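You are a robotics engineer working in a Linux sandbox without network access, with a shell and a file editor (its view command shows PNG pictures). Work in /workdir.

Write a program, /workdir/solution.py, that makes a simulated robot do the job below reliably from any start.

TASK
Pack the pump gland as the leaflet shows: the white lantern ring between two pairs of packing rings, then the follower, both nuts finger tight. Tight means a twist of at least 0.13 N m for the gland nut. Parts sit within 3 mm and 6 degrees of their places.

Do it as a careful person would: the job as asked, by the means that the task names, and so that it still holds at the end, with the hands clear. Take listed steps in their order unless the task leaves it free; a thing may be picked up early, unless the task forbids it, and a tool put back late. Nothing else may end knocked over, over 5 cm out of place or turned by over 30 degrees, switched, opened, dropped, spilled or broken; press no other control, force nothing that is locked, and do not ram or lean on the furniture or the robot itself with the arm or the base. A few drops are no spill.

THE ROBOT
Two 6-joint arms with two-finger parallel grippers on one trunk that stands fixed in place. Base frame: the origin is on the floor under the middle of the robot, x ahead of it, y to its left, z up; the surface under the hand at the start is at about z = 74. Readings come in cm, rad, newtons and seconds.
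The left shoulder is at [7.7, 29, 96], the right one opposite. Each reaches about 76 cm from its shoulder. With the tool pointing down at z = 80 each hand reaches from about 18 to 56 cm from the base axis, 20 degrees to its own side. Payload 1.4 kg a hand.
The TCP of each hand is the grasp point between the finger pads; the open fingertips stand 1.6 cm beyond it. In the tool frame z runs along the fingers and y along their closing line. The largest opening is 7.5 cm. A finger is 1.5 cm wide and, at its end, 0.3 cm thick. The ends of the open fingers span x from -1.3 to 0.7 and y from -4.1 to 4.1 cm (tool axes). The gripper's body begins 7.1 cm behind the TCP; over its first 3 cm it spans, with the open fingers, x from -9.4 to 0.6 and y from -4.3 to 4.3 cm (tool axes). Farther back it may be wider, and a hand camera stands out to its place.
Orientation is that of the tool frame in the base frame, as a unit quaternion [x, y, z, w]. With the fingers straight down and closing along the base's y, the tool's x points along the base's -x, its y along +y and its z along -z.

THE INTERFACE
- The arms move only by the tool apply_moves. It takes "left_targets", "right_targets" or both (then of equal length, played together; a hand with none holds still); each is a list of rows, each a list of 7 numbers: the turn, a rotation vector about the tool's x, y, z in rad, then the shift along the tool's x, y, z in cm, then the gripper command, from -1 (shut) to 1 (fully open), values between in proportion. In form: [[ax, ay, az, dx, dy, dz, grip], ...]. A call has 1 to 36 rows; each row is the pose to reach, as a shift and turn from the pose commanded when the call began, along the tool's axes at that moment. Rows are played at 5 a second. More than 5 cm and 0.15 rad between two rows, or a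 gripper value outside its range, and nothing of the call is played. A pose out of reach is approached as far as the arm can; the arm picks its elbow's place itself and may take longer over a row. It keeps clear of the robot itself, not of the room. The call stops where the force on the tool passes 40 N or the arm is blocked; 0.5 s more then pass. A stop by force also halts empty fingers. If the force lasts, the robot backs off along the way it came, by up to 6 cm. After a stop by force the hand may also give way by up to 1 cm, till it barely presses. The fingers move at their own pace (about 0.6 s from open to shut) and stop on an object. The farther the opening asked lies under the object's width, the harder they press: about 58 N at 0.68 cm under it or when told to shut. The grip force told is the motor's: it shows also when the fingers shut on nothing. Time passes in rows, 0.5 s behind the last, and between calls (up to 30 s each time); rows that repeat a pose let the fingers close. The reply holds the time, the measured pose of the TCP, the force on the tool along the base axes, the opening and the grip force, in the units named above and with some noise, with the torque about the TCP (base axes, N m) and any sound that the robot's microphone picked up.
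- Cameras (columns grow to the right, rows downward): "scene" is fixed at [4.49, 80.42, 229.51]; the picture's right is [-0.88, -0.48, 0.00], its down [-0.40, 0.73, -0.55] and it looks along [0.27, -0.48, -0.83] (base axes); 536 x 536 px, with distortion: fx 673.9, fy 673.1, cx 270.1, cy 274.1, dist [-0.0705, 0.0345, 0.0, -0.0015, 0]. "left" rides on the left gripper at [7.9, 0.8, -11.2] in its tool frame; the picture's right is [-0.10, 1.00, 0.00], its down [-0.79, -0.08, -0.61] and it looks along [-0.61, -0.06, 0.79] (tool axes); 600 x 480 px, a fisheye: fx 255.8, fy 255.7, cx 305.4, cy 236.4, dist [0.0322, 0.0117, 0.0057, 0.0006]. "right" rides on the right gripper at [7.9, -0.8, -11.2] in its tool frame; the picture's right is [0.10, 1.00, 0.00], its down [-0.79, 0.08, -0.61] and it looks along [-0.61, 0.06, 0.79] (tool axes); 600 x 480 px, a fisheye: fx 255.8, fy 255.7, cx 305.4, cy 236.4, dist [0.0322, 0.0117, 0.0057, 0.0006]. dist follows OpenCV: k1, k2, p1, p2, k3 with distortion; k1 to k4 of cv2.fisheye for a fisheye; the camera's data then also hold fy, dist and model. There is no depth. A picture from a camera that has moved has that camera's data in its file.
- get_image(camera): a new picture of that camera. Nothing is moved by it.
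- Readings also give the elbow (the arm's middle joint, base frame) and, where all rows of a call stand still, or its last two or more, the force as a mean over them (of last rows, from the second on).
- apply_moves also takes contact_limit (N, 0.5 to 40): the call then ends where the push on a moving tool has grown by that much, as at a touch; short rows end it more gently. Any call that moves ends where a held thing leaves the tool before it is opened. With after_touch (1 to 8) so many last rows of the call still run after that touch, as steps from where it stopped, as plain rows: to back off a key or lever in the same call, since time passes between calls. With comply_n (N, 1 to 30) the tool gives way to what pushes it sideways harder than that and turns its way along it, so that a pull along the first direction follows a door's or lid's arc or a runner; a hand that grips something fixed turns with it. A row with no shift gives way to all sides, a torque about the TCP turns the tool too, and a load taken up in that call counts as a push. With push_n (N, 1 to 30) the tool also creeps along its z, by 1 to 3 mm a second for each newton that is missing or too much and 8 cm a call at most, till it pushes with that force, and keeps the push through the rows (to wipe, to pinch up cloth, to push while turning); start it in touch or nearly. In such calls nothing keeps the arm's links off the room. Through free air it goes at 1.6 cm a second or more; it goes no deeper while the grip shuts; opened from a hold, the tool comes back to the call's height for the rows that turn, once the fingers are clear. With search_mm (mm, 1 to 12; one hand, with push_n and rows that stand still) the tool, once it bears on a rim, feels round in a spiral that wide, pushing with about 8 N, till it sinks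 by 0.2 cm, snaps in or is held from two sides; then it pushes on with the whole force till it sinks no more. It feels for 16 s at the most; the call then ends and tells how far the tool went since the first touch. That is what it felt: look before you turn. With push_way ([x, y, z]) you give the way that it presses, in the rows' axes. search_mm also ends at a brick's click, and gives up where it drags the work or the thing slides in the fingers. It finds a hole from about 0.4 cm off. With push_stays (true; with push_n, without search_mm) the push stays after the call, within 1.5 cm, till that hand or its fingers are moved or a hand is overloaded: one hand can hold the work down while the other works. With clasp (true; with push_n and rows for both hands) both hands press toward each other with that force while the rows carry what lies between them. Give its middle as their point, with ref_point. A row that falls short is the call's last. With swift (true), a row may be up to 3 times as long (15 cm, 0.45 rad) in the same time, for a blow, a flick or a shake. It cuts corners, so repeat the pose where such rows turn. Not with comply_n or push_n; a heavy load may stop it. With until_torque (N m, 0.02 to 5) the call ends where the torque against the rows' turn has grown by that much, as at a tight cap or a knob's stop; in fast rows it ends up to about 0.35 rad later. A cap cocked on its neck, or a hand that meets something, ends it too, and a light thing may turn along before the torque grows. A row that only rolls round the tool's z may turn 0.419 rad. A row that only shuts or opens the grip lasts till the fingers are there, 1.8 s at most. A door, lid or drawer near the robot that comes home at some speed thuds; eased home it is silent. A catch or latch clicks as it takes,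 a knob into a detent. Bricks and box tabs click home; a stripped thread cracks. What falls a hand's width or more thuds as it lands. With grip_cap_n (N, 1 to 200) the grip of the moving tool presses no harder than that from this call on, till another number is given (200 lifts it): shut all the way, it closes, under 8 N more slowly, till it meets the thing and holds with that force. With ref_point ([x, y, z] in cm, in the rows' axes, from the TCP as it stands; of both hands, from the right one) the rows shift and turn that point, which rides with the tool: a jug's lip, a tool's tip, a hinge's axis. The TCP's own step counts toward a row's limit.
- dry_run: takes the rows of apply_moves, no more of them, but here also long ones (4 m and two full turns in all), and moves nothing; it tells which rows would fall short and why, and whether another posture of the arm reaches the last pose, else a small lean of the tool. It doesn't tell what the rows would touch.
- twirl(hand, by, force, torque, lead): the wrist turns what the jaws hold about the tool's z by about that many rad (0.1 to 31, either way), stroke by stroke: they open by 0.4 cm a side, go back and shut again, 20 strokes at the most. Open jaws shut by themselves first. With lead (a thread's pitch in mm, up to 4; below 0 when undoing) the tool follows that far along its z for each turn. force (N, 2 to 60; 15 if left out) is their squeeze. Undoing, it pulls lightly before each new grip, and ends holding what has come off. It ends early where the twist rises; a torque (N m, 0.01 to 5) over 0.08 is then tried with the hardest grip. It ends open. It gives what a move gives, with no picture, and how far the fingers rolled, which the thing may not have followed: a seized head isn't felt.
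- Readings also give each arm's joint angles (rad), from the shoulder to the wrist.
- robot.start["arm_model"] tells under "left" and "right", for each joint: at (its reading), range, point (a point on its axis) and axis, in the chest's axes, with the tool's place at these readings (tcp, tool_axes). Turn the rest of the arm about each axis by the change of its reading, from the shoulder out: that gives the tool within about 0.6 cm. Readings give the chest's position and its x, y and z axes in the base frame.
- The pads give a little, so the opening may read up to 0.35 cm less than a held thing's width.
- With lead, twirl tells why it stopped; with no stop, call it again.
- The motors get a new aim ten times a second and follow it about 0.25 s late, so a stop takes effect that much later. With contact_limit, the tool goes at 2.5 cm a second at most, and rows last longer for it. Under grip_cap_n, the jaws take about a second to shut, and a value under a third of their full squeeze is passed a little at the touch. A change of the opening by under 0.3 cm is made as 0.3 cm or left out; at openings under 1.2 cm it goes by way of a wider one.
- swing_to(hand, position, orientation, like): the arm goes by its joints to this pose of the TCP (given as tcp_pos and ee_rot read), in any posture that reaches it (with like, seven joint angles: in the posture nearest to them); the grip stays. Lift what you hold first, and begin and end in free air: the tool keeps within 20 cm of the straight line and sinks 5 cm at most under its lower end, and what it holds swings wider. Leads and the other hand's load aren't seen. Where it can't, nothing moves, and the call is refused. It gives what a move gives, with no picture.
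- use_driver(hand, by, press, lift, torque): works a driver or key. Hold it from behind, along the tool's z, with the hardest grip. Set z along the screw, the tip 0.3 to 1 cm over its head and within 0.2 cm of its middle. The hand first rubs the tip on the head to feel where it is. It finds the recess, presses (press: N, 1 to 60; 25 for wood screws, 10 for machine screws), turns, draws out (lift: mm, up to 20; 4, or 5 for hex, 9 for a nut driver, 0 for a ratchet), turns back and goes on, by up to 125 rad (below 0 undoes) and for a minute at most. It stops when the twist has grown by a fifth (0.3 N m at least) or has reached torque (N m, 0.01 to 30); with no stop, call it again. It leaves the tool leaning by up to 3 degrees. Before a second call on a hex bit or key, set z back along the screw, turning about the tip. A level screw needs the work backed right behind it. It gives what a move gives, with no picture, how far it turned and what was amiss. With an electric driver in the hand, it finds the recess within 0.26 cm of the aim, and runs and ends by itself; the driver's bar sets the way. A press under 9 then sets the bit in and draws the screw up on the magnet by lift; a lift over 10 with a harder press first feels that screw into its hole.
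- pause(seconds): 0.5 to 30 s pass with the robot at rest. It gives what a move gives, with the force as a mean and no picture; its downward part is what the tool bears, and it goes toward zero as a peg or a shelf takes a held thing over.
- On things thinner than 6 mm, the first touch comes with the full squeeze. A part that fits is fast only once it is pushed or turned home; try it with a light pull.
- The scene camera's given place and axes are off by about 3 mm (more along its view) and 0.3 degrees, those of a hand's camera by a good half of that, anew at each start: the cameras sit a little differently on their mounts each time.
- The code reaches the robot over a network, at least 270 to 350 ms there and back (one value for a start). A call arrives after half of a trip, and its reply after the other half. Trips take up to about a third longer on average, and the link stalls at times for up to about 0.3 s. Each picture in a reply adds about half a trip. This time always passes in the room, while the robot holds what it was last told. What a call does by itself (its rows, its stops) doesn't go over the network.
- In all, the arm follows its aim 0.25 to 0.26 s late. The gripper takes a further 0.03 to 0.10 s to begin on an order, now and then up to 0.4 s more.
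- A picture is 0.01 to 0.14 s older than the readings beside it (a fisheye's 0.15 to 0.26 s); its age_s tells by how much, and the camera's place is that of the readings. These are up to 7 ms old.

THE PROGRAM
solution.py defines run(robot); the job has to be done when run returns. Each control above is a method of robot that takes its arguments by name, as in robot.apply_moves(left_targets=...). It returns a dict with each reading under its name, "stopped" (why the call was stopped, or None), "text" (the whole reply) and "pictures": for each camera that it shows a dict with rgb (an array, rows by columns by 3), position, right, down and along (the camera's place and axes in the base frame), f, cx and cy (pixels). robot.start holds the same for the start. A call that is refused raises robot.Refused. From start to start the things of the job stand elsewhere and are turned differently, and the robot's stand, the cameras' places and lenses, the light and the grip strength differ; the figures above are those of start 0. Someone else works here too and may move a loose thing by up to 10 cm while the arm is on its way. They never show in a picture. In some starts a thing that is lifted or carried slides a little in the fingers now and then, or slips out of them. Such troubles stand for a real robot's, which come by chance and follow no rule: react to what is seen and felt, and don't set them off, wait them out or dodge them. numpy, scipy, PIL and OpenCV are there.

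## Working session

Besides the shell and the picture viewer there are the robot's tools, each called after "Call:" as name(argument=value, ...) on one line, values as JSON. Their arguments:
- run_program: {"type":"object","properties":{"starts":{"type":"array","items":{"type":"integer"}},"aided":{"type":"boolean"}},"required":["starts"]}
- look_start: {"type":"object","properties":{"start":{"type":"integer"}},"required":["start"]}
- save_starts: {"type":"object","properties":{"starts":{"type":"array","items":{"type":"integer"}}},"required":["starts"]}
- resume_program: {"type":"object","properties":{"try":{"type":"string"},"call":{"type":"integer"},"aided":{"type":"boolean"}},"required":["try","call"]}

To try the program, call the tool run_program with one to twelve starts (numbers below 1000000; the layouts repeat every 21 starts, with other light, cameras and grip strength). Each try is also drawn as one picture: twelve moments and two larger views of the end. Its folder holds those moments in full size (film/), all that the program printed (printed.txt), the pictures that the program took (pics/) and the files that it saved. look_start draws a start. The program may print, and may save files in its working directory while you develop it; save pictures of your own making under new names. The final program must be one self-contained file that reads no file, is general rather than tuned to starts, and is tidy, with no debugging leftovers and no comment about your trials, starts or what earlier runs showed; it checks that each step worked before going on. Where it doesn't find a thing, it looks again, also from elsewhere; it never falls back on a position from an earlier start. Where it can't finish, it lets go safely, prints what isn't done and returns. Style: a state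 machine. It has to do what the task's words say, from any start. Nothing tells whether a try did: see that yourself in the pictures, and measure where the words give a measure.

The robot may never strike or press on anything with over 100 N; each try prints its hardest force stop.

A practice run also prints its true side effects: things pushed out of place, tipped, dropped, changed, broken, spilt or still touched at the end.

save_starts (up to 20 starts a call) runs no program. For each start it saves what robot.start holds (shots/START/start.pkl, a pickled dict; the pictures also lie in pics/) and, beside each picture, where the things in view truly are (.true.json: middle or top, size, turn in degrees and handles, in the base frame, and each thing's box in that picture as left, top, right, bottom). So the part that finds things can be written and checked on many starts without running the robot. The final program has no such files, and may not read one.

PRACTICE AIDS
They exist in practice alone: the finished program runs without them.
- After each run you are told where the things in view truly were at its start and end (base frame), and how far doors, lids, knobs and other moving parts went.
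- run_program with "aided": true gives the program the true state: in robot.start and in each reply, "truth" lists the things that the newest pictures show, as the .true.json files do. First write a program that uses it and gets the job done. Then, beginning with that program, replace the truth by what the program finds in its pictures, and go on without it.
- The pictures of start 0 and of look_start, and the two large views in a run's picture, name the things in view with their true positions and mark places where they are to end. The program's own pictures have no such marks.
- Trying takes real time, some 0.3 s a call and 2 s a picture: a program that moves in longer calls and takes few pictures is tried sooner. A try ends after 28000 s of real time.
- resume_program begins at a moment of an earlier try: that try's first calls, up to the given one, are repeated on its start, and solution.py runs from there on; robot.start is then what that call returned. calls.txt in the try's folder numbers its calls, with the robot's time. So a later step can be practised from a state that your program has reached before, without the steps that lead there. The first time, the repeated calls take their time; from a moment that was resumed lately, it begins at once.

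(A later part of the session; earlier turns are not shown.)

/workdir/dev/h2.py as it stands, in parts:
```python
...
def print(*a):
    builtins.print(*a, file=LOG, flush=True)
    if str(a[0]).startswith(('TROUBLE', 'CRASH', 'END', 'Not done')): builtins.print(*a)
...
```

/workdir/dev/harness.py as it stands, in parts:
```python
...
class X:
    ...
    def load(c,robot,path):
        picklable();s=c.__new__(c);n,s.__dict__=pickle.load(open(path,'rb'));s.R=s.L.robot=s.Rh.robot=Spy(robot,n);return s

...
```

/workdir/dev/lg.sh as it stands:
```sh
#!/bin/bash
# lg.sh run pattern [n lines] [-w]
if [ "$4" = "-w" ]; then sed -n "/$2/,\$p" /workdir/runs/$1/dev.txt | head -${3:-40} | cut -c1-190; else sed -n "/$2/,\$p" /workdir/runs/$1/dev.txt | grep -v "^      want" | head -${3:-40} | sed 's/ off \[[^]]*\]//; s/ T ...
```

Call:
run_program(starts=[70,43,53,56,58,60,66,69,75,68], aided=true)

```text
start 70: the program ran to its end; ended at 1107 s after 525 calls; force stops 0; side effects: none; picture: runs/026_start70/film.png
truly, at the start (base frame, cm): packing ring middle [41.9, 3.4, 74.5], turned -54.0 degrees; packing ring middle [44.7, 20.2, 74.5], turned -107.0 degrees; lantern ring middle [52.1, 2.0, 74.7], turned -76.0 degrees; packing ring middle [59.7, 11.2, 74.5], turned -111.0 degrees; packing ring middle [59.7, 27.6, 74.5], turned -115.0 degrees; gland follower middle [55.7, -33.2, 75.3], turned -103.0 degrees; gland nut middle [41.6, -31.0, 74.5], turned -95.0 degrees; gland nut middle [34.8, -34.7, 74.5], turned -95.0 degrees
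truly, at the end (base frame, cm): packing ring middle [54.0, -10.0, 81.3], turned -155.0 degrees; gland follower middle [54.1, -10.0, 83.1], turned -91.0 degrees; gland nut middle [54.0, -5.2, 84.9], turned 46.0 degrees; gland nut middle [54.0, -14.8, 84.9], turned -3.0 degrees
END done 8 t 1106.7 pump (array([54.28, -9.83]), np.float64(-0.3))

start 43: the program ran to its end; ended at 1131 s after 534 calls; force stops 0; side effects: none; picture: runs/026_start43/film.png
truly, at the start (base frame, cm): packing ring middle [46.4, 2.6, 74.5], turned -64.0 degrees; packing ring middle [43.0, 10.2, 74.5], turned -92.0 degrees; lantern ring middle [57.3, 14.7, 74.7], turned -71.0 degrees; packing ring middle [64.5, 12.5, 74.5], turned -74.0 degrees; packing ring middle [49.1, 21.6, 74.5], turned -57.0 degrees; gland follower middle [58.0, -32.4, 75.3], turned -116.0 degrees; gland nut middle [45.9, -23.5, 74.5], turned -65.0 degrees; gland nut middle [40.0, -39.8, 74.5], turned -52.0 degrees
truly, at the end (base frame, cm): packing ring middle [54.0, -9.9, 81.3], turned -98.0 degrees; gland follower middle [54.0, -10.0, 83.1], turned -91.0 degrees; gland nut middle [54.0, -5.2, 84.9], turned 81.0 degrees; gland nut middle [54.0, -14.8, 84.9], turned -72.0 degrees
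END done 8 t 1131.2 pump (array([ 54.14, -10.25]), np.float64(0.2))

start 53: the program ran to its end; ended at 1080 s after 538 calls; force stops 0; side effects: none; picture: runs/026_start53/film.png
truly, at the start (base frame, cm): packing ring middle [37.2, -2.7, 74.5], turned -109.0 degrees; packing ring middle [34.9, 9.2, 74.5], turned -64.0 degrees; lantern ring middle [56.2, 15.5, 74.7], turned -79.0 degrees; packing ring middle [63.2, 0.5, 74.5], turned -117.0 degrees; packing ring middle [46.1, 14.4, 74.5], turned -103.0 degrees; gland follower middle [58.7, -26.2, 75.3], turned -103.0 degrees; gland nut middle [43.3, -27.4, 74.5], turned -124.0 degrees; gland nut middle [44.0, -34.0, 74.5], turned -66.0 degrees
truly, at the end (base frame, cm): gland follower middle [54.1, -10.0, 83.1], turned -90.0 degrees; gland nut middle [54.0, -14.8, 84.9], turned -122.0 degrees; gland nut middle [54.0, -5.2, 84.9], turned 51.0 degrees
END done 8 t 1079.7 pump (array([54.11, -9.88]), np.float64(0.1))

start 56: the program ran to its end; ended at 1216 s after 587 calls; force stops 0; side effects: none; picture: runs/026_start56/film.png
truly, at the start (base frame, cm): packing ring middle [41.2, 8.5, 74.5], turned -71.0 degrees; packing ring middle [47.3, 21.0, 74.5], turned -103.0 degrees; lantern ring middle [54.3, 2.8, 74.7], turned -115.0 degrees; packing ring middle [64.5, 11.7, 74.5], turned -110.0 degrees; packing ring middle [54.9, 27.3, 74.5], turned -58.0 degrees; gland follower middle [57.4, -34.1, 75.3], turned -92.0 degrees; gland nut middle [48.9, -22.9, 74.5], turned -98.0 degrees; gland nut middle [51.0, -30.2, 74.5], turned -75.0 degrees
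truly, at the end (base frame, cm): packing ring middle [54.0, -9.9, 81.3], turned -136.0 degrees; gland follower middle [54.0, -10.0, 83.1], turned -91.0 degrees; gland nut middle [54.0, -5.2, 84.9], turned -33.0 degrees; gland nut middle [54.0, -14.8, 84.9], turned -85.0 degrees
TROUBLE descend 6 236 the nut isn't where it should be
TROUBLE grasp 6 250 the nut isn't where it should be
END done 8 t 1216.2 pump (array([ 54.31, -10.4 ]), np.float64(-0.3))

start 58: the program ran to its end; ended at 1123 s after 522 calls; force stops 0; side effects: none; picture: runs/026_start58/film.png
truly, at the start (base frame, cm): packing ring middle [33.8, 3.6, 74.5], turned -107.0 degrees; packing ring middle [42.9, 22.6, 74.5], turned -81.0 degrees; lantern ring middle [49.9, 3.3, 74.7], turned -71.0 degrees; packing ring middle [52.9, 12.6, 74.5], turned -85.0 degrees; packing ring middle [63.6, 12.9, 74.5], turned -106.0 degrees; gland follower middle [61.7, -36.8, 75.3], turned -43.0 degrees; gland nut middle [39.9, -18.3, 74.5], turned -123.0 degrees; gland nut middle [55.2, -26.8, 74.5], turned -94.0 degrees
truly, at the end (base frame, cm): packing ring middle [54.0, -9.9, 81.3], turned -132.0 degrees; gland follower middle [54.0, -10.0, 83.1], turned 89.0 degrees; gland nut middle [54.0, -5.2, 84.9], turned -19.0 degrees; gland nut middle [54.0, -14.8, 84.8], turned -153.0 degrees
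END done 8 t 1123.0 pump (array([ 54.25, -10.19]), np.float64(-0.5))

start 60: the program ran to its end; ended at 1065 s after 520 calls; force stops 0; side effects: none; picture: runs/026_start60/film.png
truly, at the start (base frame, cm): packing ring middle [42.8, -1.5, 74.5], turned -124.0 degrees; packing ring middle [42.6, 18.4, 74.5], turned -124.0 degrees; lantern ring middle [54.6, 10.6, 74.7], turned -105.0 degrees; packing ring middle [62.1, 14.5, 74.5], turned -82.0 degrees; packing ring middle [55.8, 27.0, 74.5], turned -62.0 degrees; gland follower middle [62.6, -29.0, 75.3], turned -81.0 degrees; gland nut middle [55.6, -26.3, 74.5], turned -75.0 degrees; gland nut middle [44.0, -40.6, 74.5], turned -86.0 degrees
truly, at the end (base frame, cm): packing ring middle [54.0, -10.0, 81.3], turned -111.0 degrees; gland follower middle [54.1, -10.0, 83.1], turned -91.0 degrees; gland nut middle [54.0, -14.8, 84.9], turned -61.0 degrees; gland nut middle [54.0, -5.2, 84.9], turned 33.0 degrees
END done 8 t 1065.0 pump (array([ 54.36, -10.03]), np.float64(0.1))

start 66: the program ran to its end; ended at 1077 s after 521 calls; force stops 0; side effects: none; picture: runs/026_start66/film.png
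truly, at the start (base frame, cm): packing ring middle [46.0, 3.7, 74.5], turned -67.0 degrees; packing ring middle [43.2, 19.5, 74.5], turned -119.0 degrees; lantern ring middle [56.3, 10.5, 74.7], turned -79.0 degrees; packing ring middle [63.5, 1.7, 74.5], turned -88.0 degrees; packing ring middle [55.8, 19.9, 74.5], turned -61.0 degrees; gland follower middle [64.2, -34.6, 75.3], turned -83.0 degrees; gland nut middle [48.5, -20.7, 74.5], turned -125.0 degrees; gland nut middle [41.2, -35.9, 74.5], turned -62.0 degrees
truly, at the end (base frame, cm): packing ring middle [54.0, -10.0, 81.3], turned -98.0 degrees; gland follower middle [54.0, -10.0, 83.1], turned 89.0 degrees; gland nut middle [54.0, -14.8, 84.9], turned 166.0 degrees; gland nut middle [54.0, -5.2, 84.9], turned 130.0 degrees
END done 8 t 1077.1 pump (array([53.9, -9.6]), np.float64(-0.2))

start 69: the program ran to its end; ended at 1094 s after 534 calls; force stops 0; side effects: none; picture: runs/026_start69/film.png
truly, at the start (base frame, cm): packing ring middle [47.7, 7.4, 74.5], turned -102.0 degrees; packing ring middle [41.2, 14.7, 74.5], turned -90.0 degrees; lantern ring middle [64.9, 16.8, 74.7], turned -111.0 degrees; packing ring middle [54.3, 11.1, 74.5], turned -88.0 degrees; packing ring middle [55.9, 23.2, 74.5], turned -75.0 degrees; gland follower middle [65.8, -26.2, 75.3], turned -80.0 degrees; gland nut middle [46.1, -33.6, 74.5], turned -71.0 degrees; gland nut middle [50.9, -34.4, 74.5], turned -101.0 degrees
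truly, at the end (base frame, cm): packing ring middle [54.0, -9.9, 81.3], turned -113.0 degrees; gland follower middle [54.0, -10.0, 83.1], turned -91.0 degrees; gland nut middle [54.0, -5.2, 84.9], turned 78.0 degrees; gland nut middle [54.0, -14.8, 84.9], turned -141.0 degrees
TROUBLE descend 0 18 the packing ring isn't where it should be
TROUBLE descend 1 59 the packing ring isn't where it should be
END done 8 t 1093.6 pump (array([ 54.22, -10.03]), np.float64(-0.4))

start 75: the program ran to its end; ended at 1138 s after 560 calls; force stops 0; side effects: none; picture: runs/026_start75/film.png
truly, at the start (base frame, cm): packing ring middle [43.1, 12.0, 74.5], turned -118.0 degrees; packing ring middle [52.9, 16.7, 74.5], turned -80.0 degrees; lantern ring middle [56.0, 7.8, 74.7], turned -57.0 degrees; packing ring middle [63.1, 7.4, 74.5], turned -80.0 degrees; packing ring middle [55.0, 24.4, 74.5], turned -96.0 degrees; gland follower middle [64.1, -35.4, 75.3], turned -89.0 degrees; gland nut middle [51.1, -26.6, 74.5], turned -96.0 degrees; gland nut middle [49.1, -39.7, 74.5], turned -72.0 degrees
truly, at the end (base frame, cm): packing ring middle [54.0, -9.9, 81.3], turned -103.0 degrees; gland follower middle [54.0, -10.0, 83.1], turned -91.0 degrees; gland nut middle [54.0, -14.8, 84.9], turned -139.0 degrees; gland nut middle [54.0, -5.2, 84.9], turned 71.0 degrees
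TROUBLE thread_shaft 1 53 the packing ring didn't go over the shaft
TROUBLE thread_shaft 4 171 the packing ring didn't go over the shaft
END done 8 t 1138.2 pump (array([54.15, -9.44]), np.float64(0.0))

start 68: the program ran to its end; ended at 1048 s after 502 calls; force stops 0; side effects: none; picture: runs/026_start68/film.png
truly, at the start (base frame, cm): packing ring middle [43.3, 7.0, 74.5], turned -100.0 degrees; packing ring middle [35.6, 14.0, 74.5], turned -89.0 degrees; lantern ring middle [54.1, 4.3, 74.7], turned -99.0 degrees; packing ring middle [51.6, 14.5, 74.5], turned -54.0 degrees; packing ring middle [45.8, 23.0, 74.5], turned -98.0 degrees; gland follower middle [56.7, -26.0, 75.3], turned -42.0 degrees; gland nut middle [46.8, -24.4, 74.5], turned -52.0 degrees; gland nut middle [42.5, -34.7, 74.5], turned -59.0 degrees
truly, at the end (base frame, cm): packing ring middle [54.0, -9.9, 81.3], turned -78.0 degrees; gland follower middle [54.0, -10.0, 83.1], turned 89.0 degrees; gland nut middle [54.0, -14.8, 84.9], turned -84.0 degrees; gland nut middle [54.0, -5.2, 84.9], turned 147.0 degrees
END done 8 t 1047.9 pump (array([ 54.44, -10.41]), np.float64(-1.5))
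```

View /workdir/runs/026_start56/film.png

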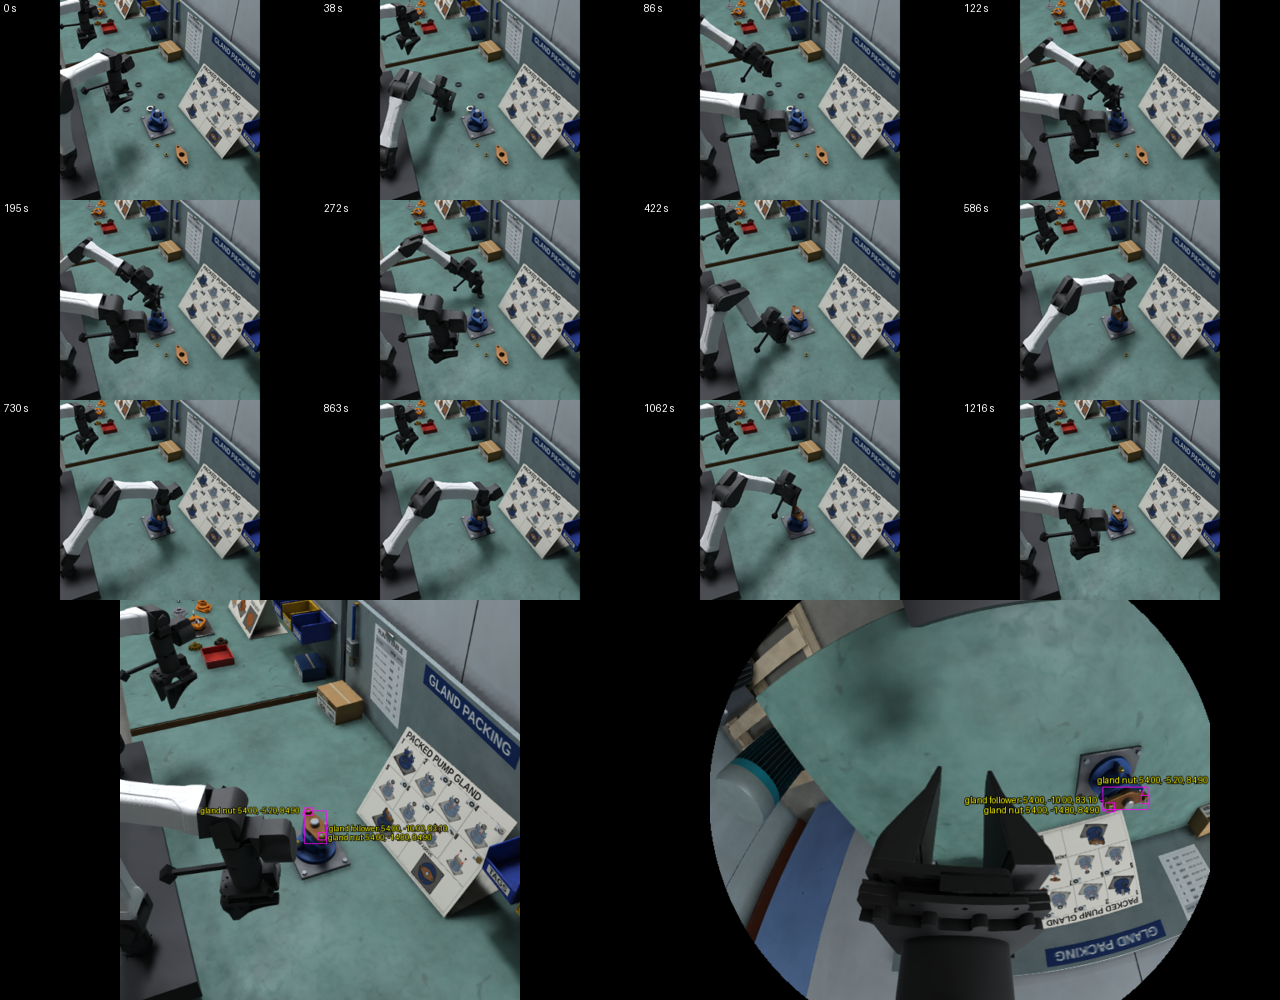

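```bash
cd /workdir; python dev/stats.py '026_*'; dev/lg.sh 026_start56 "== descend done 6" 44 | cut -c1-150 | grep -v "^   #"
```

```text
026_start43 | 0r35 d8 a7 e1.40 | 1r35 d9 a9 e1.39 | 2l49 d7 a15 e1.15 tamp_ring | 3l49 d9 a10 e1.19 | 4l49 d9 a10 e1.21 | 5r35 d13 a15 e1.04 | 6r42 d8 a14 e0.87 | 7r35 d5 a11 e1.02
026_start53 | 0r35 d9 a13 e1.54 | 1r35 d9 a14 e1.53 | 2l49 d8 a15 e1.12 | 3l42 d9 a11 e0.92 | 4l49 d7 a9 e1.23 | 5r42 d9 a24 e1.41 | 6r42 d9 a13 e1.27 | 7r35 d9 a11 e1.27
026_start56 | 0r35 d9 a12 e1.41 | 1l49 d9 a11 e1.20 | 2l49 d17 a17 e1.22 | 3l49 d9 a11 e1.24 | 4l49 d9 a11 e1.26 | 5r42 d9 a18 e1.21 | 6r42 d3! | 6r42 d7 grasp! a11 e0.89 | 7r35 d8 a8 e1.06
026_start58 | 0r35 d7 a7 e1.45 | 1l49 d8 a8 e1.17 | 2r35 d5 a11 e1.42 | 3l49 d9 a11 e1.18 | 4l49 d9 a11 e1.19 | 5r42 d9 a17 e1.25 | 6r42 d7 a13 e0.90 | 7r35 d9 a11 e1.13
026_start60 | 0r35 d9 a9 e1.46 | 1l49 d9 a15 e1.15 | 2l49 d7 a8 e1.15 | 3l49 d9 a16 e1.20 | 4l49 d9 a16 e1.19 | 5r42 d13 a8 e1.22 | 6r42 d5 a19 e0.81 | 7r35 d9 a13 e1.23
026_start66 | 0r35 d7 a11 e1.52 | 1l42 d5 a11 e0.86 | 2l42 d9 a11 e0.87 | 3l42 d9 a9 e0.89 | 4l49 d8 a9 e1.18 | 5r49 d9 set_down | 5r35 d8 a11 e1.24 | 6r42 d7 a7 e0.99 | 7r35 d7 a9 e1.51
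026_start68 | 0r35 d7 a10 e1.42 | 1r35 d5 a7 e1.41 | 2r42 d9 a9 e1.62 | 3l49 d8 a9 e1.16 | 4l49 d7 a9 e1.26 | 5r42 d8 a16 e0.87 | 6r42 d8 a9 e0.82 | 7r35 d9 a14 e1.10
026_start69 | 0r35 d7! | 0r35 d9 a6 e1.45 | 1r35 d9! | 1l49 d9 a5 e1.18 | 2l49 d8 a14 e1.20 | 3l49 d8 a11 e1.17 | 4l49 d9 a10 e1.20 | 5r42 d21 a7 e1.30 | 6r42 d9 a9 e1.07 | 7r35 d8 a10 e1.19
026_start70 | 0r35 d9 a7 e1.47 | 1l42 d9 a11 e0.79 | 2l49 d11 a11 e1.09 tamp_ring | 3l49 d9 a6 e1.20 search | 4l49 d9 a11 e1.12 | 5r35 d9 a14 e1.10 | 6r42 d8 a13 e1.11 | 7r35 d7 a15 e1.16
026_start75 | 0l42 d5 a9 e0.90 | 1l42 d5 a9 e0.87 thread_shaft! a6 e0.78 | 2l42 d9 a26 e0.80 | 3l42 d8 a10 e0.82 | 4l49 d9 a11 e1.07 thread_shaft! a6 e1.25 | 5r42 d9 a15 e1.35 | 6r42 d9 a9 e1.16 | 7r35 d9 a12 e1.28
== descend done 6 call 233 t 399 right nut cost 8.2 at [ 49.14 -23.27  73.92] head 22 lean 42 open 3.5 seat 87
   @236 pump 0.37/101 2:0.37/0.28 NOANCHOR jump [0. 0. 0.] corner [ -5.38 -12.93   3.06]
      part 0.09/128 [ -5.25 -13.37  -0.18] tilt [-0.1  0. ] yaw 32.4 inhand [ 2.93 -0.47  3.99] TRUE [51.0, -30.2, 74.5] -75.0 0
TROUBLE descend 6 236 the nut isn't where it should be
== recover done 6 call 236 t 405
   @239 pump 0.65/224 2:0.65/0.64 jump [-0.05  0.02 -0.05] corner [ -5.31 -12.89  15.48]
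== choose done 6 call 239 t 410
== approach done 6 call 239 t 410
   @241 pump 0.60/249 2:0.60/0.60 jump [-0.03  0.2   0.17] corner [-10.96  -7.24  15.85]
== descend done 6 call 241 t 414 right nut cost 8.2 at [ 43.34 -17.8   73.92] head 13 lean 42 open 3.5 seat 87
   @244 pump 0.55/120 2:0.55/0.53 NOANCHOR jump [0. 0. 0.] corner [-11.33  -7.47   3.07]
      part 0.96/119 [-11.07  -7.29  -0.03] tilt [-0.7  0.1] yaw 14.3 inhand [2.59 0.11 4.11] TRUE [43.1, -17.5, 74.5] -106.0 0
   @246 pump 0.63/75 2:0.63/0.57 jump [-0.13 -0.25 -0.09] corner [-11.27  -7.58   0.6 ]
      part 0.63/128 [-10.94  -7.47  -0.02] tilt [-0.7  0.3] yaw 12.1 inhand [0.91 0.04 2.3 ] TRUE [43.1, -17.5, 74.5] -106.0 0
   @248 pump 0.70/66 jump [-0.09 -0.06 -0.01] corner [-11.21  -7.6    0.24]
      part 0.63/128 [-11.12  -7.57   0.08] tilt [-1.2  1. ] yaw 13.2 inhand [0.79 0.01 1.78] TRUE [43.1, -17.5, 74.5] -106.0 0
== grasp done 6 call 248 t 425
   @250 pump 0.61/62 2:0.61/0.52 jump [0.04 0.01 0.02] corner [-11.    -7.52   0.35]
      part 0.52/128 [-11.31  -7.6    0.12] tilt [-2.2  2.1] yaw 12.3 inhand [ 1.14 -0.    1.56] TRUE [43.1, -17.4, 74.5] -106.0 0
TROUBLE grasp 6 250 the nut isn't where it should be
== recover done 6 call 250 t 427
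== align done 6 call 251 t 429
   @254 pump 0.74/132 jump [ 0.06 -0.01  0.05] corner [ 0.36  4.52 13.89]
      part 0.73/128 [ 0.34  4.51 13.49] tilt [-0.2  1.7] yaw 85.6 inhand [1.03 0.02 1.88] TRUE [54.3, -5.6, 88.1] -33.0 1
   @258 pump 0.69/139 jump [ 0.01 -0.1  -0.09] corner [ 0.06  4.43 12.21]
      part 0.76/128 [ 0.01  4.35 11.84] tilt [2.5 2.3] yaw 85.5 inhand [1.06 0.03 1.82] TRUE [54.0, -5.7, 86.4] -34.0 2
```

```bash
cd /workdir && for p in "== descend done 0 call [0-9] " "== descend done 1"; do dev/lg.sh 026_start69 "$p" 16 | grep -v "^   #" | cut -c1-150 | head -9; done; grep -h MOUTH runs/02[56]_*/dev.txt | awk '{print $2}' | cut -d/ -f1 | sort -n | awk '{a[int($1*10)]++} END{for(k=0;k<=10;k++) printf "%d:%d ",k,a[k]}'; echo; grep -h "MOUTH 0.[0-6]" runs/02[3456]_*/dev.txt; cat > dev/final_state.py <<'EOF'
import glob,pickle,sys
for d in sorted(sum([glob.glob('/workdir/runs/'+p) for p in sys.argv[1:]],[])):
    L=pickle.load(open(d+'/log.pkl','rb')); best=[]
    for e in L:
        T=[t for t in e[3].get('truth') or [] if 'ring' in t['name'] and 'centre' in t and t['centre'][2]>76 and t['centre'][2]<82 and abs(t['centre'][0]-54)<.5]
        if len(T)>=len(best): best=T
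    print(d[14:],[(t['name'][0],t['centre'][2],t['tilt']) for t in sorted(best,key=lambda t:t['centre'][2])])
EOF
python dev/final_state.py '026_*' '025_*' | cut -c1-110
```

```text
== descend done 1 call 50 t 90 right packing ring cost 7.5 at [48.09  7.23 74.  ] head 45 lean 35 open 6.2 seat 22
   @53 pump 0.68/116 jump [ 0.18 -0.19  0.2 ] corner [-6.23 17.03  3.53]
      part 0.90/100 [-6.22 17.27 -0.05] tilt [-0.5 -0.4] yaw 0.6 inhand [2.67 0.14 4.62] TRUE [47.7, 7.4, 74.5] -102.0 0
   @55 pump 0.71/76 jump [-0.14  0.1   0.05] corner [-6.66 17.14  0.37]
      part 0.64/94 [-6.37 17.26 -0.08] tilt [-0.5 -0.3] yaw 0.6 inhand [ 0.76 -0.12  2.13] TRUE [47.7, 7.4, 74.5] -102.0 0
   @59 pump 0.68/74 jump [-0.02 -0.1  -0.09] corner [-6.55 16.98  0.07]
      part 0.46/92 [-6.35 17.3  -0.1 ] tilt [-0.2  0. ] yaw 0.4 inhand [0.55 0.08 1.95] TRUE [47.7, 7.4, 74.5] -102.0 0
TROUBLE descend 1 59 the packing ring isn't where it should be
== recover done 1 call 59 t 104
0:1 1:0 2:0 3:1 4:1 5:0 6:1 7:0 8:6 9:40 10:43 
      MOUTH 0.37/30 [('p', 83.2)]
      MOUTH 0.63/30 [('p', 77.9), ('p', 76.9), ('l', 79.1), ('p', 81.3), ('p', 80.3)]
      MOUTH 0.07/30 [('p', 76.9), ('p', 82.7)]
      MOUTH 0.37/30 [('p', 76.9), ('p', 77.9), ('l', 82.7)]
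      MOUTH 0.47/30 [('p', 76.9), ('p', 77.9), ('l', 81.6)]
      MOUTH 0.63/30 [('p', 76.9), ('p', 77.9), ('l', 79.1), ('p', 83.4), ('p', 80.3)]
025_start42 [('p', 76.9, 0), ('p', 77.9, 0), ('l', 79.1, 0), ('p', 80.3, 0), ('p', 81.3, 0)]
025_start44 [('p', 76.9, 0), ('p', 77.9, 0), ('l', 79.1, 0), ('p', 80.3, 0), ('p', 81.3, 0)]
025_start45 [('p', 76.9, 0), ('p', 77.9, 0), ('l', 79.1, 0), ('p', 80.3, 0), ('p', 81.3, 0)]
025_start46 [('p', 76.9, 0), ('p', 77.9, 0), ('l', 79.1, 0), ('p', 80.3, 0), ('p', 81.3, 0)]
025_start49 [('p', 76.9, 0), ('p', 77.9, 0), ('l', 79.1, 0), ('p', 80.3, 0), ('p', 81.3, 0)]
025_start50 [('p', 76.9, 0), ('p', 77.9, 0), ('l', 79.1, 0), ('p', 80.3, 0), ('p', 81.3, 0)]
025_start51 [('p', 76.9, 0), ('p', 77.9, 0), ('l', 79.1, 0), ('p', 80.3, 0), ('p', 81.3, 0)]
025_start76 [('p', 76.9, 0), ('p', 77.9, 0), ('l', 79.1, 0), ('p', 80.3, 0), ('p', 81.3, 0)]
026_start43 [('p', 76.9, 0), ('p', 77.9, 0), ('l', 79.1, 0), ('p', 80.3, 0), ('p', 81.3, 0)]
026_start53 [('p', 76.9, 0), ('p', 77.9, 0), ('l', 79.1, 0), ('p', 80.3, 0), ('p', 81.3, 0)]
026_start56 [('p', 76.9, 0), ('p', 77.9, 0), ('l', 79.1, 0), ('p', 80.3, 0), ('p', 81.3, 0)]
026_start58 [('p', 76.9, 0), ('p', 77.9, 0), ('l', 79.1, 0), ('p', 80.3, 0), ('p', 81.3, 0)]
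026_start60 [('p', 76.9, 0), ('p', 77.9, 0), ('l', 79.1, 0), ('p', 80.3, 0), ('p', 81.3, 0)]
026_start66 [('p', 76.9, 0), ('p', 77.9, 0), ('l', 79.1, 0), ('p', 80.3, 0), ('p', 81.3, 0)]
026_start68 [('p', 76.9, 0), ('p', 77.9, 0), ('l', 79.1, 0), ('p', 80.3, 0), ('p', 81.3, 0)]
026_start69 [('p', 76.9, 0), ('p', 77.9, 0), ('l', 79.1, 0), ('p', 80.3, 0), ('p', 81.3, 0)]
026_start70 [('p', 76.9, 0), ('p', 77.9, 0), ('l', 79.1, 0), ('p', 80.3, 0), ('p', 81.3, 0)]
026_start75 [('p', 76.9, 0), ('p', 77.9, 0), ('l', 79.1, 0), ('p', 80.3, 0), ('p', 81.3, 0)]
```

```bash
cd /workdir && grep -h -B1 "isn't where it should be" runs/02[3456]_*/dev.txt | grep -v "^--" | paste - - | sed 's/ tilt.*TRUE/ TRUE/; s/ isn.*//' | cut -c7-130; grep -h "      part" runs/02[456]_*/dev.txt | awk '{print $2}' | cut -d/ -f1 | awk '{a[int($1*20)]++} END{for(k=0;k<=20;k++) if(a[k]) printf "%.2f:%d ",k/20,a[k]}'
```

```text
part 0.02/102 [-12.15  16.55  -0.15] TRUE [41.8, 15.0, 74.5] -102.0 0	TROUBLE descend 0 12 the packing ring
part 0.03/101 [-6.58 13.73 -0.14] TRUE [46.6, 11.6, 74.5] -93.0 0	TROUBLE descend 1 38 the packing ring
part 0.51/90 [-0.05  4.86 10.57] TRUE [54.0, -5.2, 85.1] -148.0 0	TROUBLE grip_nut 6 270 the nut
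part 0.36/72 [-0.03  4.78 10.45] TRUE [54.0, -5.2, 85.1] 92.0 0	TROUBLE grip_nut 8 430 the nut
part 0.52/86 [ 0.04  4.81 10.46] TRUE [54.0, -5.2, 85.1] 92.0 0	TROUBLE grip_nut 8 437 the nut
part 0.43/128 [-0.05  5.   11.34] TRUE [54.0, -5.2, 85.1] 87.0 0	TROUBLE grip_nut 8 446 the nut
part 0.09/102 [-7.26 15.93 -0.41] TRUE [41.5, 7.2, 74.5] -106.0 0	TROUBLE descend 0 12 the packing ring
part 0.52/94 [-11.89  22.66   0.82] TRUE [43.1, 12.0, 74.5] -118.0 0	TROUBLE descend 0 18 the packing ring
part 0.13/103 [-17.04  -1.58   0.14] TRUE [37.6, -16.3, 74.5] -147.0 0	TROUBLE descend 1 112 the packing ring
part 0.05/103 [-16.03  20.25  -0.26] TRUE [34.3, 6.7, 74.5] -120.0 0	TROUBLE descend 0 12 the packing ring
part 0.13/119 [ 4.83 11.2  -0.16] TRUE [66.4, 7.0, 74.7] -108.0 0	TROUBLE descend 2 68 the lantern ring
part 0.00/103 [-13.36  18.37  -0.21] TRUE [48.1, 4.4, 74.5] -90.0 0	TROUBLE descend 0 12 the packing ring
part 0.40/119 [ 2.33 26.61  1.54] TRUE [63.7, 22.8, 74.7] -86.0 0	TROUBLE descend 2 73 the lantern ring
part 0.01/129 [-10.21 -21.46   0.52] TRUE [49.3, -27.3, 74.5] -102.0 0	TROUBLE descend 6 210 the nut
part 0.13/129 [-10.55 -28.4   -1.2 ] TRUE [48.5, -31.4, 74.5] -83.0 0	TROUBLE descend 6 201 the nut
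part 0.09/128 [ -5.25 -13.37  -0.18] TRUE [51.0, -30.2, 74.5] -75.0 0	TROUBLE descend 6 236 the nut
part 0.52/128 [-11.31  -7.6    0.12] TRUE [43.1, -17.4, 74.5] -106.0 0	TROUBLE grasp 6 250 the nut
part 0.48/92 [-6.42 17.27 -0.1 ] TRUE [47.7, 7.4, 74.5] -102.0 0	TROUBLE descend 0 18 the packing ring
part 0.46/92 [-6.35 17.3  -0.1 ] TRUE [47.7, 7.4, 74.5] -102.0 0	TROUBLE descend 1 59 the packing ring
0.00:2 0.05:2 0.10:2 0.40:1 0.45:6 0.50:10 0.55:24 0.60:70 0.65:155 0.70:187 0.75:282 0.80:326 0.85:264 0.90:192 0.95:175 1.00:103 
```

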